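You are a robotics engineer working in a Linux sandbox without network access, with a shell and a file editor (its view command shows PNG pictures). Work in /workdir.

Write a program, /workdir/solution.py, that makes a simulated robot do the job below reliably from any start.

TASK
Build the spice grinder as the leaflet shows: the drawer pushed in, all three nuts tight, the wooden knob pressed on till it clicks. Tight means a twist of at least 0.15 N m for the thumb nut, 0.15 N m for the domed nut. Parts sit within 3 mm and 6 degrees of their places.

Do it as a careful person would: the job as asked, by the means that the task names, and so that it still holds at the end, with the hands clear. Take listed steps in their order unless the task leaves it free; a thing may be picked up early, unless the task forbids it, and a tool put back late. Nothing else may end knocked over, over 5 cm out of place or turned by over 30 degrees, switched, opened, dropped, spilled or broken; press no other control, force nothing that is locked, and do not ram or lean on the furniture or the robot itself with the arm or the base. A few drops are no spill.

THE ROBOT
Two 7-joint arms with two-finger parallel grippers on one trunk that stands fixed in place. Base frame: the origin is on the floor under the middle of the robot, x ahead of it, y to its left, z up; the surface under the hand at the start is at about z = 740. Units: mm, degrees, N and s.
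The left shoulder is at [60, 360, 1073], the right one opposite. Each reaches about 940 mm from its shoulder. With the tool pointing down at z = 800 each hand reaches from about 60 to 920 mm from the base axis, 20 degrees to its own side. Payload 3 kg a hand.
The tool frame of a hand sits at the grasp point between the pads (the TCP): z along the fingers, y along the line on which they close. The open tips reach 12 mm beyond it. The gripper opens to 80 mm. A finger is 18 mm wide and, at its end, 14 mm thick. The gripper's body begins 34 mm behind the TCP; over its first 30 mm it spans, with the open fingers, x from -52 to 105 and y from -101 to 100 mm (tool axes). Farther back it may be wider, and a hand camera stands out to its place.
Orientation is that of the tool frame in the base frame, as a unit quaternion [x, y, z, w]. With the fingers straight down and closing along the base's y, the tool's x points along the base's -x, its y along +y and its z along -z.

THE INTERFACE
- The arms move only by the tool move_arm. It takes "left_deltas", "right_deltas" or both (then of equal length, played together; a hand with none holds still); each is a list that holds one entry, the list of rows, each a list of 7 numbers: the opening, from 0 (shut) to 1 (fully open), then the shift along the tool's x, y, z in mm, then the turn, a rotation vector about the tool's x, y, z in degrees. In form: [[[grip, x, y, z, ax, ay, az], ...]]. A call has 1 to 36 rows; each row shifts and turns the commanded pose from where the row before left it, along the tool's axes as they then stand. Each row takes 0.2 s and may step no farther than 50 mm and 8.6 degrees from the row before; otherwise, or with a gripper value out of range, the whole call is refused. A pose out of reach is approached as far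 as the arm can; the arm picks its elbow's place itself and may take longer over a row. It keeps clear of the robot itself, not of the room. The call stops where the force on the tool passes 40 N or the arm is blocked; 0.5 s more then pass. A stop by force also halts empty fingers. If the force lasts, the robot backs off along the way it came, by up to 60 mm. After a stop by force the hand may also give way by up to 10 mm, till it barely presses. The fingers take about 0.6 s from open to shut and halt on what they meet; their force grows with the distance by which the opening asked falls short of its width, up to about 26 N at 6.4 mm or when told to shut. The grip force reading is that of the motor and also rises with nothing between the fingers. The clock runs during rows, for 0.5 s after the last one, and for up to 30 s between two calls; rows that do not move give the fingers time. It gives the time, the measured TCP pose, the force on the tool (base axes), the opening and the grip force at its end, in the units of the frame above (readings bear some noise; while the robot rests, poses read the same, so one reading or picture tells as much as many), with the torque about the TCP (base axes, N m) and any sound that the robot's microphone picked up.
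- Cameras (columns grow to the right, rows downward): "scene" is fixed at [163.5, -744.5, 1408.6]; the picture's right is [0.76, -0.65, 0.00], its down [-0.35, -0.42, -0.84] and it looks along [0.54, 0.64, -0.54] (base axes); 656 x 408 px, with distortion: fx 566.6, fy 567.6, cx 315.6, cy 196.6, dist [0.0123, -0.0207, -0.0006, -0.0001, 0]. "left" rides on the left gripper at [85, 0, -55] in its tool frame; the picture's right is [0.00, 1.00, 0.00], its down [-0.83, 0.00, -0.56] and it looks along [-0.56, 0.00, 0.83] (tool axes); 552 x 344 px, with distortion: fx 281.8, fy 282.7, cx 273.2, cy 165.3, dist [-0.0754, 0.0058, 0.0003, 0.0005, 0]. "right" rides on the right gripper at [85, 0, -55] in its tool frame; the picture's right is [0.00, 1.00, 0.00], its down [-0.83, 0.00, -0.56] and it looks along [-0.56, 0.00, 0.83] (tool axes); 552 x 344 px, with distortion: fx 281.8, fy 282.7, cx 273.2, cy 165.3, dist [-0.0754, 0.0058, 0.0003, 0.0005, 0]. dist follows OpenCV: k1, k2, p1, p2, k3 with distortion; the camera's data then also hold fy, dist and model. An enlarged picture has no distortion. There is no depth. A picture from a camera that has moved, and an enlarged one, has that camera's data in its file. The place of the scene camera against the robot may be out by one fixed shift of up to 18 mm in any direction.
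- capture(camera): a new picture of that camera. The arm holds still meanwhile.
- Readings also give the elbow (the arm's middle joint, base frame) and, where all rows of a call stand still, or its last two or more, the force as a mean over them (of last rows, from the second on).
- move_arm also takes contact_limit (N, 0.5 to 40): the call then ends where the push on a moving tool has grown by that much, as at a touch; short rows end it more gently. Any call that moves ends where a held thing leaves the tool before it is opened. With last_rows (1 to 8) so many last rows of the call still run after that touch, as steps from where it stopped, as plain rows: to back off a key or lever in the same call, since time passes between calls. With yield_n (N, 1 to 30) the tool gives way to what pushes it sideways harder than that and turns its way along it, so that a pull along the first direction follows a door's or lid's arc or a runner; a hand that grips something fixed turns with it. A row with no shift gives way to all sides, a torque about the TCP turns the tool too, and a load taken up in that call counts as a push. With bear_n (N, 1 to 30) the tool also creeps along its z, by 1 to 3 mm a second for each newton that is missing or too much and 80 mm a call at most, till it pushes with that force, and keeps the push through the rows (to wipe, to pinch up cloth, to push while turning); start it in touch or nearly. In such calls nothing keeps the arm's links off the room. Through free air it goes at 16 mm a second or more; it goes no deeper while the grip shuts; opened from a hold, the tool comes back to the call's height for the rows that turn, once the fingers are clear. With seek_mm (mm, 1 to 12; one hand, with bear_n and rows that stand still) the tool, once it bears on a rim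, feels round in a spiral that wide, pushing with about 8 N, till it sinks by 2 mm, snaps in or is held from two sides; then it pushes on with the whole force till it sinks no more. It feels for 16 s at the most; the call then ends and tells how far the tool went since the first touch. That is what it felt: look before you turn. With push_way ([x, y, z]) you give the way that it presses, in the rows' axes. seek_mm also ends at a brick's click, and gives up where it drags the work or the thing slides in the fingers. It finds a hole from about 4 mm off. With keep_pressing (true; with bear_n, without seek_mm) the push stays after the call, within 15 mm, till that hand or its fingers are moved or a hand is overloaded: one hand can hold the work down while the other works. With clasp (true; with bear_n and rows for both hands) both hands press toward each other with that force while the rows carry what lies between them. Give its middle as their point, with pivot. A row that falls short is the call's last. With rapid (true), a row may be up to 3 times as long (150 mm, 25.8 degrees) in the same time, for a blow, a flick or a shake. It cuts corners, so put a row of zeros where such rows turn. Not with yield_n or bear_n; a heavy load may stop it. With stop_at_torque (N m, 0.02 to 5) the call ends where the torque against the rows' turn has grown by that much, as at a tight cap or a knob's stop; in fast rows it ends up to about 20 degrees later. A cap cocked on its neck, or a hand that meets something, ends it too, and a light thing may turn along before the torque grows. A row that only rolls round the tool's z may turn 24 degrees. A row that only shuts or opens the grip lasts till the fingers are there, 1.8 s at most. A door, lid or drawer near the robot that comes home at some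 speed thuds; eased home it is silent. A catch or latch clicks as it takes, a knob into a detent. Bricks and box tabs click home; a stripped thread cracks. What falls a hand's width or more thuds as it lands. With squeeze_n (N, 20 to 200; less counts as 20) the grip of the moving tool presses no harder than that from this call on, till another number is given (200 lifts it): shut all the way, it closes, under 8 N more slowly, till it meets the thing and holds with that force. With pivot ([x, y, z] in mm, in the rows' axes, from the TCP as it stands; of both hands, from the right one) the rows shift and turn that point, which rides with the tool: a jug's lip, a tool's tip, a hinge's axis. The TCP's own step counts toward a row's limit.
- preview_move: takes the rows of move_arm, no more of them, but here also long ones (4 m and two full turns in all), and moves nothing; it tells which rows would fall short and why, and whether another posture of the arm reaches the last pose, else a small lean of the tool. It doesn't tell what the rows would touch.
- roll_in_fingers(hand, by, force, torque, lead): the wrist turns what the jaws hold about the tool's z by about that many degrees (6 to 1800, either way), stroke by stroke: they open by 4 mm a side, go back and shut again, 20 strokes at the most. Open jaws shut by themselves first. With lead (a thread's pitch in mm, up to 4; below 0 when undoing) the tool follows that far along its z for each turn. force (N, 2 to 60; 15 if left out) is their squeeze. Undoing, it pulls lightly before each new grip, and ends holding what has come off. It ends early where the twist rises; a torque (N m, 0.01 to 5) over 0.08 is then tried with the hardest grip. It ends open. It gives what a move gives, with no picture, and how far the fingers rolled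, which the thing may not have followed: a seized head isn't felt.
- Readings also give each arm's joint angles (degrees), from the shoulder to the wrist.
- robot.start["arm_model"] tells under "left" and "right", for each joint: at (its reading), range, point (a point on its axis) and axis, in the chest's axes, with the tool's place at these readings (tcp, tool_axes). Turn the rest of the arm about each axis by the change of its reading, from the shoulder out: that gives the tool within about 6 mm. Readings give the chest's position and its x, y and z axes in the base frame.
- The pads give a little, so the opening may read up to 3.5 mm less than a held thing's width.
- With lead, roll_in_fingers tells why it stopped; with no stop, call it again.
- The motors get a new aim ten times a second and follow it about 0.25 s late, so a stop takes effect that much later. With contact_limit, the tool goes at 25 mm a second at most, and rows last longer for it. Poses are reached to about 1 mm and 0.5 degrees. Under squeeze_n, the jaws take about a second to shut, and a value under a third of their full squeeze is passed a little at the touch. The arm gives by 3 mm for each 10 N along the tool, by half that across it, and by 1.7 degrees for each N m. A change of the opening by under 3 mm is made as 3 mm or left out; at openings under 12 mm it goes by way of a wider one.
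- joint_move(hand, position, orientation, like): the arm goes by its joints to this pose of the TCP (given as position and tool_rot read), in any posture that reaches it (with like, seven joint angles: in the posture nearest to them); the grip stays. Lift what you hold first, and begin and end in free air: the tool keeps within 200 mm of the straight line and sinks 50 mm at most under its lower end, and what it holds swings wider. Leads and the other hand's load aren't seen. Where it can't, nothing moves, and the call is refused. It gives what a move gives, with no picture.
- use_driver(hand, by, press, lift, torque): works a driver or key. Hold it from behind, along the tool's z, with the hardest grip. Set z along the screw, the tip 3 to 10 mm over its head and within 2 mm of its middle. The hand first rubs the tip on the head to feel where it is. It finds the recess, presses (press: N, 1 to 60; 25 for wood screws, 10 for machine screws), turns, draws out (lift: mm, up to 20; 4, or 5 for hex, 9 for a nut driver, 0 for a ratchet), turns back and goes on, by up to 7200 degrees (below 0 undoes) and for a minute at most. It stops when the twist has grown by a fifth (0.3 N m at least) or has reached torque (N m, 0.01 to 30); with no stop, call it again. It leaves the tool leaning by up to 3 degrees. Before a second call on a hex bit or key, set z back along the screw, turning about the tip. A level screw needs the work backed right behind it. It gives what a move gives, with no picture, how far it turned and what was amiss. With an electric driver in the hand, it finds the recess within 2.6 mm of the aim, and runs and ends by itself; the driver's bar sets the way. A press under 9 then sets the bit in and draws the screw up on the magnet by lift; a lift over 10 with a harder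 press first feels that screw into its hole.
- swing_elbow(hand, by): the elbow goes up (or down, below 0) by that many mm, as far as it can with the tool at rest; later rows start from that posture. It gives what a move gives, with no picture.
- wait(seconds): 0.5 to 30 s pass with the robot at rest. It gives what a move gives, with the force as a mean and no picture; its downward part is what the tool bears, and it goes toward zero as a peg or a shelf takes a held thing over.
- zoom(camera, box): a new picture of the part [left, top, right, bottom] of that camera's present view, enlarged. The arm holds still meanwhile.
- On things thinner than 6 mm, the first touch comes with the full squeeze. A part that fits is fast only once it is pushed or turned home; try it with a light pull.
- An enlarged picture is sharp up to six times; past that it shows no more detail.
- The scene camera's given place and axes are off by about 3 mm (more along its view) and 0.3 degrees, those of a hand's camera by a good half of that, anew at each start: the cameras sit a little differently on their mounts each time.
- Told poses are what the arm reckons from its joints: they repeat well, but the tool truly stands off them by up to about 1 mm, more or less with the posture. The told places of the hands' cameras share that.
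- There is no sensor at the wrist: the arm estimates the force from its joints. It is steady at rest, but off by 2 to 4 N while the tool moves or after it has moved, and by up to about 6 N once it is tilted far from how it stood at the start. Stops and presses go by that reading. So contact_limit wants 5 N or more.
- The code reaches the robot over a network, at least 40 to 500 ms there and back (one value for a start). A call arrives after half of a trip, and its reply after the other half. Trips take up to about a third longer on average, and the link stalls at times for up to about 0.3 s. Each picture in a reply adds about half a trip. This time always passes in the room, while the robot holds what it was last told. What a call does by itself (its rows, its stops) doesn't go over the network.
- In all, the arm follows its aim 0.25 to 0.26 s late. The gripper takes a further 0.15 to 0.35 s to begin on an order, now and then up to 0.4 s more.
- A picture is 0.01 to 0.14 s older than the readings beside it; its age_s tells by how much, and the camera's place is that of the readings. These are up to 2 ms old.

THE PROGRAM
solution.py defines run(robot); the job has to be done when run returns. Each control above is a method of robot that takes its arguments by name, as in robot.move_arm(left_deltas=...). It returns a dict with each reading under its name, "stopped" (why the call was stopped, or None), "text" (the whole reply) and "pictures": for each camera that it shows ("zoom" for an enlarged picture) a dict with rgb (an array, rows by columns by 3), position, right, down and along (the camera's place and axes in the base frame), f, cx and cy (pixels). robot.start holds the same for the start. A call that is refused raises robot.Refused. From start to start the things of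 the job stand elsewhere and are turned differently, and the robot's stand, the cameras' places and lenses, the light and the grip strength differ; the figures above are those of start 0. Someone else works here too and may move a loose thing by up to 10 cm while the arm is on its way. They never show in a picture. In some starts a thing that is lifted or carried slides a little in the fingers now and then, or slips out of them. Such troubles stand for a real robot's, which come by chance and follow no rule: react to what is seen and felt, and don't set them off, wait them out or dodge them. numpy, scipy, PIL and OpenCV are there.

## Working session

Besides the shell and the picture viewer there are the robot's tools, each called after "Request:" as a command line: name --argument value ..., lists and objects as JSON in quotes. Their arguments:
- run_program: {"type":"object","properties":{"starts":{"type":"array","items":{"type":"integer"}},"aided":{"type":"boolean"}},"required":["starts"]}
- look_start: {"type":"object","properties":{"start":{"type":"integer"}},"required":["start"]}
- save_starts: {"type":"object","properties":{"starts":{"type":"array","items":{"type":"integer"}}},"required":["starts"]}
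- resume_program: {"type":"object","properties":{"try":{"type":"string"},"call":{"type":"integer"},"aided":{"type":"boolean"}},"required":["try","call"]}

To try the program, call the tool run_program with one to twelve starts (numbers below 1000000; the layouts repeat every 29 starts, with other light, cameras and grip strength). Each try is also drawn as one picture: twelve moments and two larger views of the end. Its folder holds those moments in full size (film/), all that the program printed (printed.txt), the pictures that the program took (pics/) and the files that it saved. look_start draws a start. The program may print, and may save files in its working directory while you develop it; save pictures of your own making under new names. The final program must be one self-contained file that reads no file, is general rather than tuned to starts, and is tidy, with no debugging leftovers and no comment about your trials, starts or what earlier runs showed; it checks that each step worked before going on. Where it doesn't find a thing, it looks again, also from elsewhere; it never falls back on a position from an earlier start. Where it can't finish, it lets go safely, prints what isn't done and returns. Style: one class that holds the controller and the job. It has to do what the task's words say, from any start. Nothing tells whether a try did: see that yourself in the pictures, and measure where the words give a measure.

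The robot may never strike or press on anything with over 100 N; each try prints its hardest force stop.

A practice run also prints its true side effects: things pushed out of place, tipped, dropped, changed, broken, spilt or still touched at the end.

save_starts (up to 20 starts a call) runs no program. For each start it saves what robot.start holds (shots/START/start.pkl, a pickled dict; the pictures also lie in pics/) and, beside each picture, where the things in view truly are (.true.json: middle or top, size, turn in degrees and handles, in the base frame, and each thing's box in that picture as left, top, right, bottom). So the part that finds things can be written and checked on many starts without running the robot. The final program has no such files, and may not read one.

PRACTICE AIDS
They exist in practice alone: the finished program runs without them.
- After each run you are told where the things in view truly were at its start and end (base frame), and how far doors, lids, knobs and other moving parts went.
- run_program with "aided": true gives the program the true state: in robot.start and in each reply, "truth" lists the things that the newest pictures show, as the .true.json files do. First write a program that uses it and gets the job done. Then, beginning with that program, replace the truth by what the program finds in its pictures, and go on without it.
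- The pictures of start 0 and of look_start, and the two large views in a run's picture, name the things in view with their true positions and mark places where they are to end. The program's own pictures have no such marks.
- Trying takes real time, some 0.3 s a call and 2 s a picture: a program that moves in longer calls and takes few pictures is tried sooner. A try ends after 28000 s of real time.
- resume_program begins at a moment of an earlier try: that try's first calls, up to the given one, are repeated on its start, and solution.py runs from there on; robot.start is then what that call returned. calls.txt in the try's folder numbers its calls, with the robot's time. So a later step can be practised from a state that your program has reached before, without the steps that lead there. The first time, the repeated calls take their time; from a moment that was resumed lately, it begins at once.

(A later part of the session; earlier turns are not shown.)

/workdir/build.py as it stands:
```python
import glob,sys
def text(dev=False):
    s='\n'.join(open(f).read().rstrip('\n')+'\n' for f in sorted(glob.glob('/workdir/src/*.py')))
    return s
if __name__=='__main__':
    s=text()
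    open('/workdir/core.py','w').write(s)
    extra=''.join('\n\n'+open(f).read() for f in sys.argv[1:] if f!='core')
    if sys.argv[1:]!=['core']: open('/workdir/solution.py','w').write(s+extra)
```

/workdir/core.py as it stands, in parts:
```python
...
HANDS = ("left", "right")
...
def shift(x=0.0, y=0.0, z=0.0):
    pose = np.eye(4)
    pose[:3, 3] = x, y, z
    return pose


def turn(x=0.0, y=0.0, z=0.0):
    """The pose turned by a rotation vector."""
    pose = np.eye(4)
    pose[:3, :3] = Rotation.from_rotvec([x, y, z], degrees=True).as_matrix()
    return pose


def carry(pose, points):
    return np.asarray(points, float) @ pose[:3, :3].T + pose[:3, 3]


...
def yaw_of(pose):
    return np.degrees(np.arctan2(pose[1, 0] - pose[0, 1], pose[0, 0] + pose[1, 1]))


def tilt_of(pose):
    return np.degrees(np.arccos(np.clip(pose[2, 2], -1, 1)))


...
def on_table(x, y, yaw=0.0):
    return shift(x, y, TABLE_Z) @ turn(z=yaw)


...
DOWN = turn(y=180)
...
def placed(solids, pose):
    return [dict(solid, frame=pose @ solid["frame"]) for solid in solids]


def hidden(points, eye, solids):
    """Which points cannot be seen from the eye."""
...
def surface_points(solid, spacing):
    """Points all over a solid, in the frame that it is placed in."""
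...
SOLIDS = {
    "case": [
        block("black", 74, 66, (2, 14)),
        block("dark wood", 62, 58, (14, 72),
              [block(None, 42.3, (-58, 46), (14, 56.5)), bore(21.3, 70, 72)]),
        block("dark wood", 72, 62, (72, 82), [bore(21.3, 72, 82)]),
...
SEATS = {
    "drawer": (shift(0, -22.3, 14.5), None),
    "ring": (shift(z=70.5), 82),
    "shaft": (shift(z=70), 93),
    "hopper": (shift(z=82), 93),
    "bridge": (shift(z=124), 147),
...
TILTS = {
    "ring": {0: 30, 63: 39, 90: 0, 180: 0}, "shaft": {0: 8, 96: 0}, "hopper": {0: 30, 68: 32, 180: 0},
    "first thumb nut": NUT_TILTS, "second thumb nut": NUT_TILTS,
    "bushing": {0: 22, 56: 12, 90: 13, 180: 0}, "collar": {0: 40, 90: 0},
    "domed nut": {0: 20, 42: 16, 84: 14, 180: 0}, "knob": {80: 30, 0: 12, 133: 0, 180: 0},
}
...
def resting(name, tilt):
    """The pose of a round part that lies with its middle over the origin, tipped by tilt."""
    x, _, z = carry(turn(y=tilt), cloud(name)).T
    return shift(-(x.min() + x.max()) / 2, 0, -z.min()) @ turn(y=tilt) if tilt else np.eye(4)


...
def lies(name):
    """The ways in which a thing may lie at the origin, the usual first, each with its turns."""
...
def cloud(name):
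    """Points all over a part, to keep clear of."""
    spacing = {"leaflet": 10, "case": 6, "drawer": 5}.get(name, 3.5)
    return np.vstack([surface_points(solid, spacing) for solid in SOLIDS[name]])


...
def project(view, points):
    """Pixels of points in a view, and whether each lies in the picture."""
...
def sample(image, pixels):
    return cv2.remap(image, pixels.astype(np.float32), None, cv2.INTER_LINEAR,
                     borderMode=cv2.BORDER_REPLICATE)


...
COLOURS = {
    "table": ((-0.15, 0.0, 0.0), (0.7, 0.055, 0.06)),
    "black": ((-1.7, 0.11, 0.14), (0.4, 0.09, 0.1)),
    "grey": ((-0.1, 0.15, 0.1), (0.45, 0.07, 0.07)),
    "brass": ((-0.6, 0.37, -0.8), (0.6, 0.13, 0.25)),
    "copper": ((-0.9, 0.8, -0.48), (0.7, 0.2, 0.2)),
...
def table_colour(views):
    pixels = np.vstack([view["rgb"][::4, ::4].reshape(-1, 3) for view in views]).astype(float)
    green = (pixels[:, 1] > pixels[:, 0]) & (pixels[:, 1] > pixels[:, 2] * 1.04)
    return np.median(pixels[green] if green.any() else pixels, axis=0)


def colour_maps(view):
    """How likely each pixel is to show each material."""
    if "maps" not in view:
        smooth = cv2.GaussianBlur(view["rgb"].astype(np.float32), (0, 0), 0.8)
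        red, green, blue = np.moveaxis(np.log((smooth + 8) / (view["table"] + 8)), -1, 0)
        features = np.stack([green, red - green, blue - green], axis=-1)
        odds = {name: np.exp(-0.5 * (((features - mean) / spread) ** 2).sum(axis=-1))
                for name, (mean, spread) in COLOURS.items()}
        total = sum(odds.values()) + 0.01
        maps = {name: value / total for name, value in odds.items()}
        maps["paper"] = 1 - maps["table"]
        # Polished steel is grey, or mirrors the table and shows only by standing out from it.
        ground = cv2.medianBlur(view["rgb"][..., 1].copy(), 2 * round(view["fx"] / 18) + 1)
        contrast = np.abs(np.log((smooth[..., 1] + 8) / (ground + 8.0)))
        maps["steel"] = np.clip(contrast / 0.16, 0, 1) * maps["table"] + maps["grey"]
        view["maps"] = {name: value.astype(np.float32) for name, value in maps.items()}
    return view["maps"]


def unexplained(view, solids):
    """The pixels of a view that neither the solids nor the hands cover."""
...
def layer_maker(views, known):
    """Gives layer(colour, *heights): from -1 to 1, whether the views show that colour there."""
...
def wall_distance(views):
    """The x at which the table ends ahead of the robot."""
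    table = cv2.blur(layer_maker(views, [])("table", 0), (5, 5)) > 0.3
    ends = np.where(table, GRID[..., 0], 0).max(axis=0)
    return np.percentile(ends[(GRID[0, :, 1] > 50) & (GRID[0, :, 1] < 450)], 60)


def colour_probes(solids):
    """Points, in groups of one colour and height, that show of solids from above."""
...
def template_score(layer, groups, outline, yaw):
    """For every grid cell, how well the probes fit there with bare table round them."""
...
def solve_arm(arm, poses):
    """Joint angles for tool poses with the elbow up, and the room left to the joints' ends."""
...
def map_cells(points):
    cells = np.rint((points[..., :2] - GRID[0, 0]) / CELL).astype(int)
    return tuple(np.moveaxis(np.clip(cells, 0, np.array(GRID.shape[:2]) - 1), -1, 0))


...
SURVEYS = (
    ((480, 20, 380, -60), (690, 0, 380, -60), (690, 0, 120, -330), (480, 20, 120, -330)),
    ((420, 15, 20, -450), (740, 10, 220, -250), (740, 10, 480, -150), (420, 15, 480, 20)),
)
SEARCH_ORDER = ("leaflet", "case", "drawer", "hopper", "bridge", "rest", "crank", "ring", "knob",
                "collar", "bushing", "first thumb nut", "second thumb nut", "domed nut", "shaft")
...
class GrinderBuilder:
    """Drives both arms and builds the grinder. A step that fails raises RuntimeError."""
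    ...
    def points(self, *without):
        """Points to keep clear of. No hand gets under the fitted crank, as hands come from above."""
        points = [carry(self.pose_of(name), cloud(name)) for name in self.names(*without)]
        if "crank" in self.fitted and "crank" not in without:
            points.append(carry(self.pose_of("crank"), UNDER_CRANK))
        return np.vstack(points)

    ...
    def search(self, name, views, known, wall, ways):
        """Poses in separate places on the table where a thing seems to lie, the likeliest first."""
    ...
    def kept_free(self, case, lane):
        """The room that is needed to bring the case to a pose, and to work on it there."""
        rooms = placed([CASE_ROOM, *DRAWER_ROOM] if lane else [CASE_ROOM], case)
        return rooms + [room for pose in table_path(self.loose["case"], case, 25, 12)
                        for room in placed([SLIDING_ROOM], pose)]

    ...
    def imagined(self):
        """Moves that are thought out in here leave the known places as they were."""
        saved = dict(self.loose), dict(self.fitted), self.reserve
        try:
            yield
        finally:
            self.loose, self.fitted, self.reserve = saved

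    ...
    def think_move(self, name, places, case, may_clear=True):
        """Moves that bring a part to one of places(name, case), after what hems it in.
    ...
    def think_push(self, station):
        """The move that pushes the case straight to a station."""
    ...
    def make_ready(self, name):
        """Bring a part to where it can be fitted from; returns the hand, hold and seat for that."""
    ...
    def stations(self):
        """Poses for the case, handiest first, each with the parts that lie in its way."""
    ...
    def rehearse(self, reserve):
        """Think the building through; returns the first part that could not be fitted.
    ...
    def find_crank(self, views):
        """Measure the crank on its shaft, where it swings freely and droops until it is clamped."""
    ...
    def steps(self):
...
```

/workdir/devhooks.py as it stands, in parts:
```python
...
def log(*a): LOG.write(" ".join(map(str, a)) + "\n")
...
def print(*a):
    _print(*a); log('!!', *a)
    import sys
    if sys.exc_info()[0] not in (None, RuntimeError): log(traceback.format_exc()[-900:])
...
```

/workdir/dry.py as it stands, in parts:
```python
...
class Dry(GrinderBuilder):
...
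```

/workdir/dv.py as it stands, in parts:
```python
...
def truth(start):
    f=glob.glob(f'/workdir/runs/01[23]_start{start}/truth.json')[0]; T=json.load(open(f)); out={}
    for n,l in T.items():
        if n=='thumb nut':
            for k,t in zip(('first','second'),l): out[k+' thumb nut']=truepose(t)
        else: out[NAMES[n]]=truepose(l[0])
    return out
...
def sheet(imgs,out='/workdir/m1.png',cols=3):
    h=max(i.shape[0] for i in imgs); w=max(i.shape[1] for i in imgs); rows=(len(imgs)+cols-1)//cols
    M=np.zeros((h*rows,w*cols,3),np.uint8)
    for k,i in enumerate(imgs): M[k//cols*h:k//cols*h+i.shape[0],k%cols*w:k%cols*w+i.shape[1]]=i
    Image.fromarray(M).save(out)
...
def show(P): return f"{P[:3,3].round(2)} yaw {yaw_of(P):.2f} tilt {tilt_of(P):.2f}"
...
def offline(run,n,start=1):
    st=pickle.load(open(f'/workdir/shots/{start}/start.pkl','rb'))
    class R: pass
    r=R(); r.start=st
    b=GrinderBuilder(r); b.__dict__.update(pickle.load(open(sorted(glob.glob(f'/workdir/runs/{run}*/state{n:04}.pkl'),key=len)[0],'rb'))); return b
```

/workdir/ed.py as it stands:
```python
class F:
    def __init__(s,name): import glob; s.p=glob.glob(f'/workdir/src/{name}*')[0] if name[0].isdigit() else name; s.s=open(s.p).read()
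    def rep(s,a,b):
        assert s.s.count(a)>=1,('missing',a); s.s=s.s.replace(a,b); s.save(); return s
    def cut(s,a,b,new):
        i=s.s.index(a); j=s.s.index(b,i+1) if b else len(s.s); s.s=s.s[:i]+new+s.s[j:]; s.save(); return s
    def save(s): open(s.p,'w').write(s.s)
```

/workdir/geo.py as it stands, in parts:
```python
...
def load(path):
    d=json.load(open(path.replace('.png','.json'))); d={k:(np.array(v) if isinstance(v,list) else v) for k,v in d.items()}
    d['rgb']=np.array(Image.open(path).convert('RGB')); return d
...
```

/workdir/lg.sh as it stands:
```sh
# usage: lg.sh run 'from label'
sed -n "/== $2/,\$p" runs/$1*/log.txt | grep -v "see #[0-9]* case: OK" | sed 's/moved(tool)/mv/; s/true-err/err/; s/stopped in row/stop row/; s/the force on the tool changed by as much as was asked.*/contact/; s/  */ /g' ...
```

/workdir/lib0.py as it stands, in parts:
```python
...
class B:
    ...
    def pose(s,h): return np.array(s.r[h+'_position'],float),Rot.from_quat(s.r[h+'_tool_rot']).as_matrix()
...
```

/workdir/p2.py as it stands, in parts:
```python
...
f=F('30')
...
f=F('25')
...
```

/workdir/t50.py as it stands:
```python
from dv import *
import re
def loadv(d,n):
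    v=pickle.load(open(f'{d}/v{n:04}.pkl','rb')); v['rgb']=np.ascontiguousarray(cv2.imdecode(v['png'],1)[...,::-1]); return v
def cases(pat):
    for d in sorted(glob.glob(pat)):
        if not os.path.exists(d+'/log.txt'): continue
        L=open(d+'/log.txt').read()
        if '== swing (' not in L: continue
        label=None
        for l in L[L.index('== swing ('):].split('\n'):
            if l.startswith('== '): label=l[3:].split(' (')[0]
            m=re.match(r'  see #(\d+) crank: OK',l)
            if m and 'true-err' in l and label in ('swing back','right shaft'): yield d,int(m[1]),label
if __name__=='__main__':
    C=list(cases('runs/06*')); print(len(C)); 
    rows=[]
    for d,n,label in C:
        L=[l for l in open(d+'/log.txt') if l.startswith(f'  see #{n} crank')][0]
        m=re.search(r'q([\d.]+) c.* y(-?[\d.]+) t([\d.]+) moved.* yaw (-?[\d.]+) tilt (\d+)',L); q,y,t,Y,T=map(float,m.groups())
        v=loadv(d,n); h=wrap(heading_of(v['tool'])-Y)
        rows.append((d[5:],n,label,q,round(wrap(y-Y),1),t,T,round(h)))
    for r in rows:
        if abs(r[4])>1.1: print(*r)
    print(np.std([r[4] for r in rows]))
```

```bash
cd /workdir && cat > t56.py <<'EOF'
from t50 import *
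def first_survey(d,all16=False):
    fs=sorted(glob.glob(d+'/state*.pkl')); st=pickle.load(open(fs[1],'rb'))
    ns=[int(f[-8:-4]) for f in sorted(glob.glob(d+'/v*.pkl'))[:8]]
    V=[loadv(d,n) for n in ns]
    for v in V: v['camera']=v['tool']@st['camera_fix'][v['hand']]; v['table']=st['table_colour'][v['hand']]; v.pop('maps',None)
    return V,st
RUNS=[d for d in sorted(glob.glob('runs/0[456]*')) if len(glob.glob(d+'/state*.pkl'))>2 and os.path.exists(d+'/state0000.pkl') and os.path.exists(d+'/v0003.pkl')]
RUNS=list({d.split('start')[1]:d for d in RUNS}.values())
if __name__=='__main__':
    out={}
    for d in RUNS[int(sys.argv[1])::2]:
        V,st=first_survey(d); L=dict(st['loose'])
        if 'drawer' not in L: L['drawer']=on_table(890.8,80,-104)
        S=[s for n,P in L.items() for s in placed(SOLIDS[n],P)]; row={}
        for v in V:
            sm=cv2.GaussianBlur(v['rgb'].astype(np.float32),(0,0),.8); r,g,bl=np.moveaxis(np.log((sm+8)/(v['table']+8)),-1,0); v['F']=np.dstack([g,r-g,bl-g])
        for n,P in L.items():
            if n in('leaflet',): continue
            for k,s in enumerate(placed(SOLIDS[n],P)):
                pts=surface_points(s,2 if n not in('case','drawer') else 6); f=[]
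                for v in V:
                    px,seen=project(v,pts); seen[seen]=~hidden(pts[seen],v['camera'][:3,3],S+v['hands'])
                    if seen.any(): f.append(sample(v['F'],px[seen][None])[0])
                if f: row[n,k,s['colour']]=np.vstack(f)
        row['table',0,'table']=np.vstack([v['F'][::6,::6][unexplained(v,S)[::6,::6]>0] for v in V])
        out[d]=row
    pickle.dump(out,open(f'/tmp/col{sys.argv[1]}.pkl','wb'))
EOF
time (OMP_NUM_THREADS=1 python t56.py 0 & OMP_NUM_THREADS=1 python t56.py 1; wait); cat > t57.py <<'EOF'
from dv import *
O={**pickle.load(open('/tmp/col0.pkl','rb')),**pickle.load(open('/tmp/col1.pkl','rb'))}; print(len(O))
def post(f,c):
    odds={n:np.exp(-.5*(((f-m)/s)**2).sum(-1)) for n,(m,s) in COLOURS.items()}; return odds[c]/(sum(odds.values())+.01)
keys=[k for k in next(iter(O.values())) if k[2]!='steel']
if __name__=='__main__':
  for k in keys:
    sh={d[5:]:post(r[k],k[2]).mean() for d,r in O.items() if k in r and len(r[k])>20}; s=sorted(sh.items(),key=lambda x:x[1])
    med=np.array([np.median(r[k],axis=0) for r in O.values() if k in r and len(r[k])>20])
    print(k,'median %.2f'%np.median(list(sh.values())),[f"{a.split('t')[-1]}:{b:.2f}" for a,b in s[:4]],np.percentile(med,[0,50,100],axis=0).T[1:].round(2).tolist())
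EOF
python t57.py
```

```text
59
('case', 0, 'black') median 0.57 ['70:0.37', '41:0.37', '64:0.48', '45:0.49'] [[0.04, 0.07, 0.12], [0.0, 0.06, 0.1]]
('case', 1, 'dark wood') median 0.64 ['93:0.42', '18:0.43', '5:0.45', '63:0.45'] [[0.36, 0.42, 0.5], [-0.17, -0.08, -0.02]]
('case', 2, 'dark wood') median 0.78 ['93:0.66', '18:0.68', '66:0.70', '63:0.71'] [[0.41, 0.43, 0.47], [-0.11, -0.06, -0.04]]
('drawer', 0, 'pale wood') median 0.71 ['93:0.32', '18:0.60', '66:0.61', '41:0.64'] [[0.32, 0.34, 0.44], [-0.33, -0.2, -0.17]]
('drawer', 1, 'dark wood') median 0.56 ['93:0.14', '66:0.38', '10:0.44', '11:0.44'] [[0.36, 0.4, 0.59], [-0.27, -0.1, -0.05]]
('drawer', 2, 'brass') median 0.61 ['41:0.45', '46:0.47', '102:0.48', '17:0.48'] [[0.24, 0.3, 0.45], [-0.73, -0.48, -0.34]]
('hopper', 0, 'copper') median 0.59 ['0:0.53', '18:0.54', '66:0.55', '63:0.56'] [[0.51, 0.59, 0.67], [-0.43, -0.36, -0.31]]
('bridge', 0, 'black') median 0.75 ['18:0.67', '0:0.68', '66:0.70', '62:0.70'] [[0.06, 0.1, 0.13], [0.1, 0.13, 0.17]]
('rest', 0, 'pale wood') median 0.75 ['4:0.63', '33:0.66', '91:0.69', '40:0.69'] [[0.27, 0.29, 0.32], [-0.22, -0.16, -0.13]]
('rest', 1, 'pale wood') median 0.75 ['93:0.62', '37:0.66', '30:0.71', '48:0.72'] [[0.27, 0.29, 0.31], [-0.23, -0.16, -0.13]]
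('rest', 2, 'pale wood') median 0.80 ['93:0.68', '71:0.74', '102:0.76', '30:0.76'] [[0.29, 0.31, 0.34], [-0.23, -0.16, -0.13]]
('crank', 0, 'red') median 0.74 ['75:0.54', '46:0.56', '17:0.56', '104:0.60'] [[0.71, 1.03, 1.24], [-0.02, 0.03, 0.08]]
('crank', 1, 'red') median 0.73 ['4:0.62', '61:0.63', '75:0.64', '62:0.67'] [[0.82, 0.98, 1.17], [-0.03, 0.03, 0.07]]
('ring', 0, 'black') median 0.70 ['69:0.64', '7:0.64', '11:0.64', '75:0.64'] [[0.02, 0.06, 0.11], [0.08, 0.11, 0.15]]
('knob', 0, 'pale wood') median 0.73 ['29:0.66', '38:0.66', '17:0.66', '30:0.68'] [[0.24, 0.27, 0.29], [-0.2, -0.16, -0.13]]
('collar', 0, 'grey') median 0.66 ['66:0.45', '0:0.49', '18:0.54', '63:0.57'] [[0.04, 0.1, 0.13], [0.07, 0.09, 0.12]]
('bushing', 0, 'grey') median 0.85 ['18:0.69', '1:0.74', '64:0.78', '93:0.78'] [[0.1, 0.12, 0.19], [0.02, 0.1, 0.12]]
('first thumb nut', 0, 'brass') median 0.75 ['93:0.67', '60:0.68', '59:0.68', '0:0.69'] [[0.22, 0.29, 0.33], [-0.71, -0.63, -0.54]]
('second thumb nut', 0, 'brass') median 0.74 ['46:0.61', '48:0.64', '75:0.65', '19:0.66'] [[0.19, 0.29, 0.32], [-0.71, -0.64, -0.44]]
('domed nut', 0, 'black') median 0.50 ['46:0.42', '105:0.42', '19:0.43', '76:0.44'] [[0.0, 0.04, 0.1], [-0.01, 0.05, 0.09]]
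('table', 0, 'table') median 0.84 ['93:0.76', '48:0.82', '33:0.82', '19:0.82'] [[-0.01, 0.0, 0.02], [-0.01, -0.0, 0.01]]
real	0m38.311s
user	1m12.988s
sys	0m0.764s
```

```bash
cd /workdir && sh lg.sh 068_start101 "first thumb nut" 200 | head -30; cat > t58.py <<'EOF'
from dv import *
fs=sorted(glob.glob('runs/068_start101/state*.pkl')); n=int(fs[-2][-8:-4]); b=offline('068_start101',n,14)
print({k:(P[:2,3].round().tolist(),round(tilt_of(P))) for k,P in b.loose.items()})
for st,first in b.stations():
    with b.imagined():
        try:
            mv=[m for name in first for m in b.think_move(name,b.places_aside,st)]
            if st is not b.loose['case']: mv+=b.think_push(st)
            print(show(st),first,b.rehearse(0))
        except RuntimeError as e: print(show(st),first,e)
EOF
python t58.py
```

```text
== first thumb nut (call 207, 337 s, real 386)
 pick first thumb nut left at [604. 151. 755.] heading -30 lean [ 0. -0. 0.]
 see #217 first thumb nut: OK q0.73 c0.83 [606.24 152.33 740.1 ] y0.00 t0.06 mv [-1.03 1.83 -0.09] [-0.01 -0.06 -0. ] err [0.23 0.33 0.1 ] yaw -24.0 tilt 0
 #222 362s l {'contact_limit': 10} p[606.0, 152.2, 753.9] F[0.6, -1.3, 1.6] gap 40.3 
 gap 22.9
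 #226 367s l {} p[587.6, 127.3, 801.4] F[1.5, -2.3, 0.6] gap 0.0 stop row 4 (left hand): the held thing left the tool; the commanded pose is now the 
!! first thumb nut: the first thumb nut slipped out of the fingers
== RECOVER (call 226, 367 s, real 397)
 see #251 first thumb nut: OK q0.63 c0.72 [623.1 77.26 740.25] y0.34 t1.04 mv [ 0.11 -0.1 -0.25] [ 0. -1.04 0.02] err [0.04 0.37 0.25] yaw -79.0 tilt 0
 survey {'leafle': (983.0, -168.0, -88), 'case': (679.0, 23.0, -137), 'rest': (777.0, -156.0, 73), 'crank': (561.0, -145.0, 5), 'knob': (599.0, -201.0, -109), 'collar': (544.0, -319.0, 0), 'bushin': (
 see #257 first thumb nut: OK q0.62 c0.72 [622.92 77.43 740. ] y0.36 t0.81 mv [ 0.48 -0.07 0. ] [ 0.38 -0.72 0.01] err [-0.09 0.53 -0. ] yaw -79.0 tilt 0
== RECOVERED (call 261, 433 s, real 461)
!! first thumb nut: the first thumb nut is out of reach
== RECOVER (call 261, 433 s, real 508)
 survey {'leafle': (984.0, -164.0, -87), 'case': (679.0, 23.0, -137), 'rest': (777.0, -156.0, 73), 'crank': (561.0, -145.0, 5), 'knob': (599.0, -201.0, -109), 'collar': (544.0, -319.0, 0), 'bushin': (
 see #284 first thumb nut: OK q0.62 c0.72 [622.68 77.69 740.39] y0.41 t0.78 mv [ 0.62 -0.15 -0.39] [ 0.49 -0.61 0. ] err [-0.31 0.78 0.39] yaw -79.0 tilt 0
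== RECOVERED (call 287, 506 s, real 537)
!! first thumb nut: the first thumb nut is out of reach
== RECOVER (call 287, 506 s, real 561)
 #291 543s l {'by': 14.474746181957244} p[450.4, 519.5, 1160.3] F[0.5, -1.0, 0.8] gap 79.9 
 survey {'leafle': (984.0, -164.0, -87), 'case': (679.0, 23.0, -137), 'rest': (777.0, -156.0, 73), 'crank': (561.0, -145.0, 5), 'knob': (599.0, -201.0, -108), 'collar': (544.0, -318.0, 0), 'bushin': (
 see #311 first thumb nut: OK q0.62 c0.73 [622.68 77.82 740.25] y0.22 t0.99 mv [ 0.42 -0.15 -0.26] [ 0.25 -0.96 0.01] err [-0.35 0.94 0.25] yaw -79.0 tilt 0
== RECOVERED (call 314, 577 s, real 590)
!! first thumb nut: the first thumb nut is out of reach
== RECOVER (call 314, 577 s, real 613)
 survey {'leafle': (980.0, -167.0, -88), 'case': (679.0, 23.0, -138), 'rest': (777.0, -157.0, 73), 'crank': (561.0, -145.0, 5), 'knob': (599.0, -201.0, -109), 'collar': (543.0, -318.0, 0), 'bushin': (
 see #337 first thumb nut: OK q0.63 c0.73 [622.88 77.87 740.35] y0.58 t0.93 mv [ 0.71 -0.08 -0.35] [ 0.4 -0.83 -0. ] err [-0.13 0.99 0.35] yaw -79.0 tilt 0
== RECOVERED (call 341, 646 s, real 642)
!! first thumb nut: the first thumb nut is out of reach
== RECOVER (call 341, 646 s, real 668)
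{'leaflet': ([984.0, -163.0], 0), 'case': ([679.0, 23.0], 0), 'rest': ([778.0, -156.0], 0), 'crank': ([561.0, -145.0], 0), 'knob': ([599.0, -201.0], 80), 'collar': ([544.0, -318.0], 0), 'bushing': ([809.0, 280.0], 0), 'second thumb nut': ([458.0, -101.0], 0), 'domed nut': ([562.0, -59.0], 0), 'first thumb nut': ([623.0, 78.0], 0)}
[679.4   23.42 740.  ] yaw -137.53 tilt 0.00 ['first thumb nut'] the first thumb nut is out of reach
[638.89  67.67 740.  ] yaw -137.53 tilt 0.00 ['first thumb nut'] the first thumb nut is out of reach
[611.87  97.17 740.  ] yaw -137.53 tilt 0.00 ['first thumb nut'] the first thumb nut is out of reach
[723.66  63.93 740.  ] yaw -137.53 tilt 0.00 ['first thumb nut'] the first thumb nut is out of reach
[584.86 126.68 740.  ] yaw -137.53 tilt 0.00 ['first thumb nut'] the first thumb nut is out of reach
[557.85 156.18 740.  ] yaw -137.53 tilt 0.00 ['first thumb nut'] the first thumb nut is out of reach
[576.14 -71.12 740.  ] yaw -137.53 tilt 0.00 ['crank', 'domed nut'] the case cannot be pushed there
[530.84 185.68 740.  ] yaw -137.53 tilt 0.00 ['first thumb nut'] the first thumb nut is out of reach
[635.15 -17.1  740.  ] yaw -137.53 tilt 0.00 ['crank', 'domed nut', 'first thumb nut'] the first thumb nut is out of reach
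[605.64 -44.11 740.  ] yaw -137.53 tilt 0.00 ['crank', 'domed nut', 'first thumb nut'] the first thumb nut is out of reach
[546.64 -98.13 740.  ] yaw -137.53 tilt 0.00 ['crank', 'domed nut', 'second thumb nut'] the case cannot be pushed there
[ 517.13 -125.14  740.  ] yaw -137.53 tilt 0.00 ['crank', 'domed nut', 'second thumb nut'] the case cannot be pushed there
```

```bash
cd /workdir && cat > dry3.py <<'EOF'
# parts that have rolled against the case (or the rest / leaflet foot)
from dry import *
import copy
def trial(st,seed):
    rng=np.random.default_rng(seed*100+st); b=Dry(st,truth(st)); tot=bad=0
    names=list(rng.choice(['ring','shaft','first thumb nut','second thumb nut','bushing','collar','domed nut','knob'],4,replace=False))
    for label,step in b.steps():
        if label in names:
            c=copy.copy(b); c.__dict__={k:(copy.deepcopy(v) if k!='robot' else v) for k,v in b.__dict__.items()}; c.notes=[]
            pts=c.points(label); tree=cKDTree(pts); case=c.loose['case']
            for _ in range(200):
                a=rng.uniform(0,360); tl=rng.choice(list(TILTS[label])[:3]); Q0=on_table(0,0,rng.uniform(0,360))@resting(label,tl)
                u=carry(turn(z=a),(1,0,0)); off=np.r_[rng.uniform(-50,50,2),0]; Q=None
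                for r in range(200,0,-1):
                    R_=shift(*(case[:3,3]*(1,1,0)+off+r*u))@Q0
                    if tree.query(carry(R_,cloud(label)))[0].min()<2.5: break
                    Q=R_
                if Q is not None and cKDTree(carry(case,cloud('case'))).query(carry(Q,cloud(label)))[0].min()<25: break
            c.loose[label]=Q; t=time.time(); tot+=1
            try: c.make_ready(label); res='ok'
            except RuntimeError as e: res='FAIL '+str(e); bad+=1; pickle.dump((st,label,Q,dict(b.loose),dict(b.fitted)),open(f'/tmp/fail_{st}_{seed}_{label[:6].strip()}.pkl','wb'))
            print(' ',st,label,carry(inv(case),Q[:3,3])[:2].round(),f"t{tilt_of(Q):.0f} case",case[:2,3].round(),round(yaw_of(case)),res[:4],f'{time.time()-t:.0f}s',*[n for n in c.notes if 'PUSH' in n or 'DRAG' in n],flush=True)
        step()
for st in sys.argv[2:]: trial(int(st),int(sys.argv[1]))
EOF
cat t2.py; rm -f /tmp/fail_*; time (OMP_NUM_THREADS=1 python dry3.py 1 0 1 2 3 4 5 6 7 8 9 > d1.txt & OMP_NUM_THREADS=1 python dry3.py 1 10 11 12 13 14 15 16 17 18 19 > d2.txt; wait); cat d1.txt d2.txt | grep -c .; grep -h FAIL d1.txt d2.txt; cat d1.txt d2.txt | grep -c PUSH;  cat d1.txt d2.txt | grep -c DRAG
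```

```text
from dry import *
import glob
for f in sys.argv[1:]:
    st,name,Q,loose,fitted=pickle.load(open(f,'rb')); b=Dry(st,{}); b.loose,b.fitted=loose,fitted; b.loose[name]=Q
    for h in HANDS: b.reading[h+'_position']=STANDBY[h][:3,3]; b.reading[h+'_tool_rot']=[0,1,0,0]
    r=b.route
    def route(hand,goal,floor):
        try: return r(hand,goal,floor)
        except RuntimeError:
            pts=b.obstacles(); s=b.tool(hand); closing=PALM+finger_solids(b.gap(hand) if b.load else b.opening[hand])
            line=[at_height(goal,z) for z in np.arange(goal[2,3],1000,25)]; j,room=solve_arm(b.arms[hand],line)
            print('  ',hand,'load',bool(b.load),'from',s[:3,3].round(),'to',goal[:3,3].round(),np.round(heading_of(goal)),heading_and_lean(goal)[1].round(),'floor',floor,'room',room.round(),'fore',forearm_clearance(b.arms[hand],j,pts).round(),'clear',clearances(closing,line,pts).round())
            raise
    b.route=route
    for k in range(5):
        try: b.make_ready(name); print(f,'ok',k,b.notes); break
        except RuntimeError as e:
            print(f,e,b.notes); b.mishaps+=[b.approach] if b.approach else []; b.approach=None; b.notes=[]
            if 'path' not in str(e): break
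            b.load=None
            for h in HANDS: b.reading[h+'_position']=STANDBY[h][:3,3]; b.reading[h+'_tool_rot']=[0,1,0,0]
80
  0 ring [-102.   25.] t0 case [680.  20.] -150 FAIL 14s
  2 first thumb nut [-21.  80.] t0 case [669.  47.] -88 FAIL 15s
  2 bushing [-33.  83.] t56 case [669.  47.] -88 FAIL 19s
  15 second thumb nut [-91.   8.] t48 case [700.  80.] -135 FAIL 22s
  15 knob [-90.  39.] t133 case [700.  80.] -135 FAIL 15s
  17 collar [-59.  74.] t90 case [700.  20.] -150 FAIL 11s
28
4
real	9m15.472s
user	15m52.811s
sys	0m0.983s
```

```bash
cd /workdir && cat > /tmp/e.py <<'EOF'
from ed import F
f=F('70')
f.rep('''                slack = 17 * np.isin(owners, list(SEATS))[:, None]
            for room in self.kept_free(case, lane):
''','''                slack = np.where(np.isin(owners, list(SEATS)), 17, 6)[:, None]
            for room in self.kept_free(case, lane)[bool(self.fitted):]:
''').rep('''        A case that is pushed straight may pass close by parts.
''','''        A case that is pushed straight needs no more room than it passes over.
''').rep("for way in range(60, 221, 40)]","for way in (45, 85, 125, 165, 205)]").rep("490 < pose[0, 3] < 730","490 < pose[0, 3] < 745")
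f.rep('''        for tries in range(8):
            try:
''','''        for tries in range(8):
            self.lenient |= tries > 1
            try:
''')
f=F('60')
f.rep('''        self.righted = False
''','''        self.righted = False
        self.lenient = False
        self.misses = 0
''').rep('''table=self.table_colour.get(hand),
''','''table=self.table_colour.get(hand), tints=TINTS if self.lenient else (0,),
''').rep('''            goals = {hand: shift(x, y, 1020) @ DOWN @ turn(y=lean) for hand, y in zip(HANDS, sides)}
''','''            goals = {hand: shift(x, y, 1020) @ aside @ DOWN @ turn(y=lean) for hand, y in zip(HANDS, sides)}
''').rep('''        """Views of the table from both hands."""
        views = []
''','''        """Views of the table from both hands, from other places after each search in vain."""
        views, aside = [], shift(*carry(turn(z=100 * self.misses), (0, 45 * bool(self.misses), 0)))
''').rep('''        elif missing:
            raise''','''        elif missing:
            raise''').rep('''        if "crank" in self.fitted:
            self.find_crank(views)
        if missing and''','''        if "crank" in self.fitted:
            self.find_crank(views)
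        self.misses = self.misses + 1 if missing else 0
        if missing and''')
f=F('40')
f.rep('''CELL = 2.5
''','''# Patches of warm or cool light raise red and lower blue by about so much, or the reverse.
TINTS = (0, 0.1, 0.2, -0.08)
CELL = 2.5
''').cut('''        odds = {name: np.exp(''','''        maps["paper"]''','''        odds = [{name: np.exp(-0.5 * (((features - (0, tint, -tint) - mean) / spread) ** 2).sum(axis=-1))
                 for name, (mean, spread) in COLOURS.items()} for tint in view["tints"]]
        table = np.max([tinted["table"] for tinted in odds], axis=0)
        odds = [dict(tinted, table=table) for tinted in odds]
        totals = [sum(tinted.values()) + 0.01 for tinted in odds]
        maps = {name: np.max([tinted[name] / total for tinted, total in zip(odds, totals)], axis=0)
                for name in COLOURS}
''')
EOF
python /tmp/e.py; python -c "import dv"; python t58.py | tail -n +2 | head -8; cat > t59.py <<'EOF'
from t56 import *
# offline first-round search, plain and lenient
def finder(d,tints):
    V,st=first_survey(d)
    for v in V: v['tints']=tints
    class R: pass
    r=R(); r.start=pickle.load(open('/workdir/shots/1/start.pkl','rb')); b=GrinderBuilder(r); known=[]; wall=wall_distance(V); out=[]
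    L=dict(st['loose']); L.setdefault('drawer',on_table(890.8,80,-104))
    for name in SEARCH_ORDER:
        P=b.search(name,V,known,wall,lies(name)[:1])
        if not P: out.append(name+':none'); continue
        known+=placed(SOLIDS[name],P[0]); e=min(norm((P[0]-L[n])[:3,3]) for n in L if n[-9:]==name[-9:])
        if e>(25 if name=='leaflet' else 5): out.append(f'{name}:{e:.0f}')
    print(d[5:],round(wall),out,flush=True)
if __name__=='__main__':
    R_=[d for d in RUNS if d.split('start')[1] in sys.argv[1:]]
    for d in R_: finder(d,TINTS)
EOF
time (OMP_NUM_THREADS=1 python t59.py 93 18 66 41 63 70 & OMP_NUM_THREADS=1 python t59.py 0 48 102 75 46 5; wait)
python - <<'EOF'
from dv import *
b=offline('068_start93',36,6)
for m in range(9):
    a=shift(*carry(turn(z=100*m),(0,45*bool(m),0)))
    print(m,min(solve_arm(b.arms[h],[shift(x,y,1020)@a@DOWN@turn(y=l)])[1][0] for S in SURVEYS for x,l,*ys in S for h,y in zip(HANDS,ys)).round(),end='; ')
EOF
```

```text
[679.4   23.42 740.  ] yaw -137.53 tilt 0.00 [] first thumb nut
[646.21  -6.97 740.  ] yaw -137.53 tilt 0.00 [] the case cannot be pushed there
[709.79  -9.78 740.  ] yaw -137.53 tilt 0.00 [] None
[712.59  53.8  740.  ] yaw -137.53 tilt 0.00 [] the case cannot be pushed there
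[742.09  80.81 740.  ] yaw -137.53 tilt 0.00 [] the case cannot be pushed there
[616.71 -33.98 740.  ] yaw -137.53 tilt 0.00 ['domed nut'] the case cannot be pushed there
[649.01  56.61 740.  ] yaw -137.53 tilt 0.00 ['first thumb nut'] the first thumb nut is out of reach
[622.    86.11 740.  ] yaw -137.53 tilt 0.00 ['first thumb nut'] the first thumb nut is out of reach
041_start0 1110 ['collar:none']
041_start18 1110 []
046_start41 1108 []
044_start5 1110 []
050_start63 1108 []
050_start46 1162 ['leaflet:none', 'shaft:451']
060_start66 1160 []
050_start48 1110 []
060_start70 1110 []
060_start75 1162 []
068_start93 1108 ['drawer:6']
066_start102 1155 ['leaflet:none']
0 29.0; 1 23.0; 2 26.0; 3 -1.0; 4 24.0; 5 25.0; 6 9.0; 7 13.0; 8 22.0; 
real	2m25.416s
user	4m43.099s
sys	0m1.375s
```

```bash
cd /workdir && cat > /tmp/e.py <<'EOF'
from ed import F
f=F('60')
f.rep('''        views, aside = [], shift(*carry(turn(z=100 * self.misses), (0, 45 * bool(self.misses), 0)))
''','''        views, aside = [], shift(*SIDESTEPS[self.misses % len(SIDESTEPS)])
''').rep('''SEARCH_ORDER = (''','''SIDESTEPS = ((0, 0), (-40, 25), (0, -45), (10, 45))
SEARCH_ORDER = (''').rep(''', tints=TINTS if self.lenient else (0,),
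''',''', tints=TINTS if self.lenient else (),
''')
f=F('40')
f.rep("TINTS = (0, 0.1, 0.2, -0.08)","TINTS = (0.1, 0.2, -0.08)").cut('''def colour_maps''','''        maps["paper"]''','''def colour_odds(features):
    return {name: np.exp(-0.5 * (((features - mean) / spread) ** 2).sum(axis=-1))
            for name, (mean, spread) in COLOURS.items()}


def colour_maps(view):
    """How likely each pixel is to show each material, in plain light or one of the view's tints."""
    if "maps" not in view:
        smooth = cv2.GaussianBlur(view["rgb"].astype(np.float32), (0, 0), 0.8)
        red, green, blue = np.moveaxis(np.log((smooth + 8) / (view["table"] + 8)), -1, 0)
        features = np.stack([green, red - green, blue - green], axis=-1)
        odds = colour_odds(features)
        total = sum(odds.values()) + 0.01
        maps = {name: value / total for name, value in odds.items()}
        for tint in view["tints"]:
            tinted = colour_odds(features - (0, tint, -tint))
            total = sum(tinted.values()) + odds["table"] + 0.01
            for name in COLOURS.keys() - {"table"}:
                maps[name] = np.maximum(maps[name], tinted[name] / total)
''')
F('t50.py').rep("; return v","; v.setdefault('tints',()); return v")
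EOF
python /tmp/e.py; python -c "import dv"; time (OMP_NUM_THREADS=1 python t59.py 93 18 66 41 63 70 & OMP_NUM_THREADS=1 python t59.py 0 48 102 75 46 5; wait)
python - <<'EOF'
from dv import *
b=offline('068_start93',36,6)
for s in SIDESTEPS:
    a=shift(*s)
    print(s,min(solve_arm(b.arms[h],[shift(x,y,1020)@a@DOWN@turn(y=l)])[1][0] for S in SURVEYS for x,l,*ys in S for h,y in zip(HANDS,ys)).round(),end='; ')
EOF
for r in "068_start97 seat" "068_start106 crank" "068_start103 domed"; do set -- $r; sh lg.sh $1 $2 190 | awk '/RECOVERED/{exit} {print}' | grep -v "survey" | head -22; done
```

```text
041_start0 1100 []
041_start18 1102 []
046_start41 1100 []
044_start5 1102 []
050_start46 1152 []
050_start63 1098 []
050_start48 1102 []
060_start66 1152 []
060_start75 1150 []
060_start70 1100 []
068_start93 1090 ['drawer:none']
066_start102 1145 []
(0, 0) 29.0; (-40, 25) 23.0; (0, -45) 29.0; (10, 45) 16.0; == seat bridge (call 247, 350 s, real 415)
 see #250 bridge: OK q0.61 c0.53 [621.2 0.78 865.51] y141.11 t3.10 mv [ 0.69 0.53 -1.67] [-0.52 0.84 -0.26] err [-0.61 -0.32 -1.64] yaw -39.0 tilt 3
 sighted bridge True [ 0.18 0.21 126.85] y179.54 t3.23
 #254 358s r {'contact_limit': 6} p[592.0, 25.0, 883.7] F[-0.1, -2.7, 1.5] gap 0.0 stop row 6 (right hand): contact
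 #255 360s r {'bear_n': 12} p[592.1, 25.0, 883.6] F[-4.7, -5.0, 10.8] gap 0.0 
 see #259 bridge: OK q0.59 c0.52 [621.25 -0.4 864.22] y141.58 t1.67 mv [-0.37 -0.79 1.53] [ 0.65 -1.31 -0.48] err [ 0.35 -1.45 0.08] yaw -39.0 tilt 0
 sighted bridge True [ 0.89 -0.3 125.32] y-179.98 t1.78
 see #262 bridge: OK q0.52 c0.53 [619.75 0.69 865.58] y141.17 t3.12 mv [ 0.7 0.03 -1.61] [0.45 1.23 0.34] err [-1.05 -0.37 1.44] yaw -39.0 tilt 0
 sighted bridge True [ 0.21 -0.46 126.94] y179.68 t3.02
 #269 373s r {'contact_limit': 6} p[649.1, -23.3, 883.8] F[-0.8, -2.1, 0.1] gap 0.0 stop row 5 (right hand): contact
 #270 375s r {'bear_n': 12} p[649.6, -23.3, 883.7] F[-4.3, -4.7, 12.5] gap 0.0 
 see #274 bridge: OK q0.53 c0.53 [619.79 0.52 866.21] y141.45 t3.10 mv [-0.03 0. -0.07] [ 0.35 -0.05 -0.11] err [-1. -1.52 2.07] yaw -39.0 tilt 0
 sighted bridge True [ 0.23 -0.45 127.01] y179.78 t3.02
 see #277 bridge: OK q0.58 c0.54 [621.15 -0.5 863.78] y141.90 t2.08 mv [-0.8 -0.47 2.14] [ 0.14 -0.86 -0.48] err [ 0.29 -2.51 -0.37] yaw -39.0 tilt 0
 sighted bridge True [ 1.16 -0.46 124.87] y-179.75 t2.16
 #281 385s r {'contact_limit': 6} p[591.2, 23.3, 883.6] F[-1.2, -0.6, 1.3] gap 0.0 stop row 5 (right hand): contact
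 #282 387s r {'bear_n': 12} p[591.3, 23.4, 883.5] F[-4.3, -3.1, 10.8] gap 0.0 
 see #286 bridge: OK q0.63 c0.53 [621.43 -0.22 863.61] y141.76 t1.59 mv [-0.33 0.51 0.22] [-0.12 -0.48 0.04] err [ 0.54 -2.24 -0.53] yaw -39.0 tilt 0
 sighted bridge True [ 1.19 0.15 124.65] y-179.79 t1.68
 see #289 bridge: OK q0.52 c0.53 [620.47 0.93 866.23] y141.64 t3.36 mv [ 0.6 0. -2.6] [0.23 1.53 0.17] err [-0.31 -1.12 2.09] yaw -39.0 tilt 0
 sighted bridge True [ 0.62 -0. 127.24] y-179.96 t3.23
 #293 397s r {'contact_limit': 6} p[650.0, -22.4, 883.5] F[-1.3, -3.2, 1.7] gap 0.0 stop row 6 (right hand): contact
== crank (call 450, 944 s, real 804)
 pick crank right at [ 708. -342. 754.] heading 76 lean [-0. 0. -0.]
 see #455 crank: OK q0.84 c0.72 [ 708.27 -341.6 741.73] y-104.91 t0.42 mv [-0.57 -0.01 -1.73] [ 0.38 -0.17 0.52] err [-0.14 -1.13 2.1 ] yaw -105.0 tilt 0
 #457 954s r {'contact_limit': 10} p[707.7, -341.9, 753.2] F[-0.6, 1.3, 1.4] gap 38.7 
 gap 21.6
 see #467 crank: OK q0.78 c0.73 [620.22 37.74 922.49] y-110.61 t0.39 mv [ 0.3 -0.03 -1.29] [0.03 0.23 0.24] err [-0.35 -1.43 0.93] yaw -110.0 tilt 1
 see #468 shaft: FAIL q0.00 c0.00 [620.8 38.2 810.15] y1.60 t0.15 mv [0. 0. 0.] [ 0. -0. 0.] err [0.67 0.19 0.65] yaw -74.0 tilt 0
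 #470 970s r {'contact_limit': 6} p[621.4, 39.1, 913.0] F[0.2, 0.1, 2.6] gap 21.6 stop row 9 (right hand): contact
 #471 976s r {'bear_n': 5} p[621.3, 38.8, 913.0] F[-0.6, 1.8, 5.6] gap 21.6 
 #472 984s r {'bear_n': 5} p[620.7, 38.8, 911.8] F[0.6, 1.1, 3.5] gap 21.6 
 #473 987s r {'bear_n': 5} p[620.9, 38.7, 912.1] F[-1.2, 1.0, 4.2] gap 21.6 
 #474 993s r {'bear_n': 5} p[621.5, 38.6, 908.0] F[0.9, -1.8, -0.7] gap 21.6 
!! crank: the crank does not sink over the square
== RECOVER (call 474, 993 s, real 842)
 put down [ 523.6 -140. 740. ] y180.00 t0.00
 see #479 crank: OK q0.88 c0.72 [ 523.67 -139.78 758.04] y-179.78 t0.25 mv [-0.32 0.07 0.25] [ 0.07 -0.04 -0.12] err [-1.33 -0. 0.51] yaw -180.0 tilt 0
 #481 1002s r {'contact_limit': 6} p[524.4, -140.3, 753.0] F[0.1, 1.5, 3.1] gap 21.6 
== domed nut (call 561, 1265 s, real 1037)
 pick domed nut right at [482. -43. 755.] heading -0 lean [-0. 0. -0.]
 see #566 domed nut: OK q0.83 c0.57 [483.19 -42.37 740.11] y-0.00 t0.04 mv [-1.32 0.64 -0.12] [ 0.01 -0.04 0. ] err [ 0.18 -0.36 0.51] yaw 109.0 tilt 0
 #571 1281s r {'contact_limit': 10} p[483.2, -42.3, 755.5] F[-1.1, 1.0, 1.5] gap 41.6 
!! domed nut: the fingers missed the domed nut
== RECOVER (call 574, 1287 s, real 1043)
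 see #600 domed nut: OK q0.74 c0.46 [ 476.27 -122.16 738.29] y-0.19 t0.10 mv [-1.22 0.43 1.71] [-0.04 0.09 0. ] err [ 0.27 -0.17 -1.31] yaw 113.0 tilt 0
 see #594 crank: OK q0.62 c0.79 [639.28 78.09 894.55] y-91.26 t12.75 mv [ 0.18 -0.51 -0.38] [0.25 1.65 0.29] err [-0.62 -0.57 0.05] yaw -91.0 tilt 12
 see #606 domed nut: OK q0.74 c0.46 [ 476.57 -122.22 738.39] y-0.10 t0.07 mv [-1.12 0.51 1.62] [-0. 0.07 0. ] err [ 0.58 -0.23 -1.21] yaw 113.0 tilt 0
real	2m29.535s
user	4m50.749s
sys	0m1.605s
```

```bash
cd /workdir && grep -h -A40 "== seat bridge" runs/06[068]*/log.txt | awk '/== seat bridge/{on=1; printf "\n"} /== first/{on=0} on&&/contact_limit.: 6|bear_n/{split($0,a,"p\\["); split(a[2],b,"[],]"); printf "%s%s ", ($0~/bear_n/?"b":"t"), b[3]}' | grep t; cat > t60.py <<'EOF'
from t56 import *
V,st=first_survey('runs/068_start93'); L=dict(st['loose']); known=[s for n in ('leaflet','case') for s in placed(SOLIDS[n],L[n])]
P=on_table(890.8,80,-104); i,j=map_cells(P[:3,3])
for tints in ((),(0.1,0.2,-0.08),(0.1,0.2,0.3,-0.08)):
    for v in V: v['tints']=tints; v.pop('maps',None)
    layer=layer_maker(V,known); S=SOLIDS['drawer']; G=colour_probes(S); out=np.vstack([surface_points(s,5) for s in S])
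    sc=template_score(layer,G,out,-104); print(tints,sc[i-2:i+3,j-2:j+3].max(),{k:(len(p),layer(*k)[map_cells(carry(P,p))].mean().round(2)) for k,p in G.items()})
ims=[np.dstack([(layer(*k)[170:330,220:390]*127+128).clip(0,255).astype(np.uint8)]*3) for k in (('table',0,44),('pale wood',4),('pale wood',36),('dark wood',44))]
sheet([cv2.resize(m,None,fx=2,fy=2) for m in ims],cols=4)
EOF
python t60.py
```

```text
t 885.0 b 884.9 
t 884.7 b 884.6 
t 884.5 b 884.3 t 884.7 b 884.6 t 884.5 b 884.4 
t 889.4 b 884.4 
t 884.0 b 884.0 
t 884.1 b 884.0 
t 883.7 b 883.6 t 883.8 b 883.7 t 883.6 b 883.5 t 883.5 b 883.4 t 883.5 b 883.4 
() -0.1827217 {('pale wood', 36): (106, np.float32(0.18)), ('pale wood', 4): (1140, np.float32(-0.65)), ('dark wood', 44): (70, np.float32(-0.12)), ('brass', 24): (22, np.float32(0.01)), ('brass', 28): (35, np.float32(0.2)), ('brass', 20): (2, np.float32(0.6)), ('brass', 16): (2, np.float32(0.75)), ('brass', 32): (8, np.float32(-0.01))}
(0.1, 0.2, -0.08) 0.19314942 {('pale wood', 36): (106, np.float32(0.62)), ('pale wood', 4): (1140, np.float32(0.16)), ('dark wood', 44): (70, np.float32(0.52)), ('brass', 24): (22, np.float32(0.36)), ('brass', 28): (35, np.float32(0.43)), ('brass', 20): (2, np.float32(0.82)), ('brass', 16): (2, np.float32(0.83)), ('brass', 32): (8, np.float32(0.25))}
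(0.1, 0.2, 0.3, -0.08) 0.21003184 {('pale wood', 36): (106, np.float32(0.66)), ('pale wood', 4): (1140, np.float32(0.2)), ('dark wood', 44): (70, np.float32(0.52)), ('brass', 24): (22, np.float32(0.43)), ('brass', 28): (35, np.float32(0.46)), ('brass', 20): (2, np.float32(0.83)), ('brass', 16): (2, np.float32(0.83)), ('brass', 32): (8, np.float32(0.28))}
```

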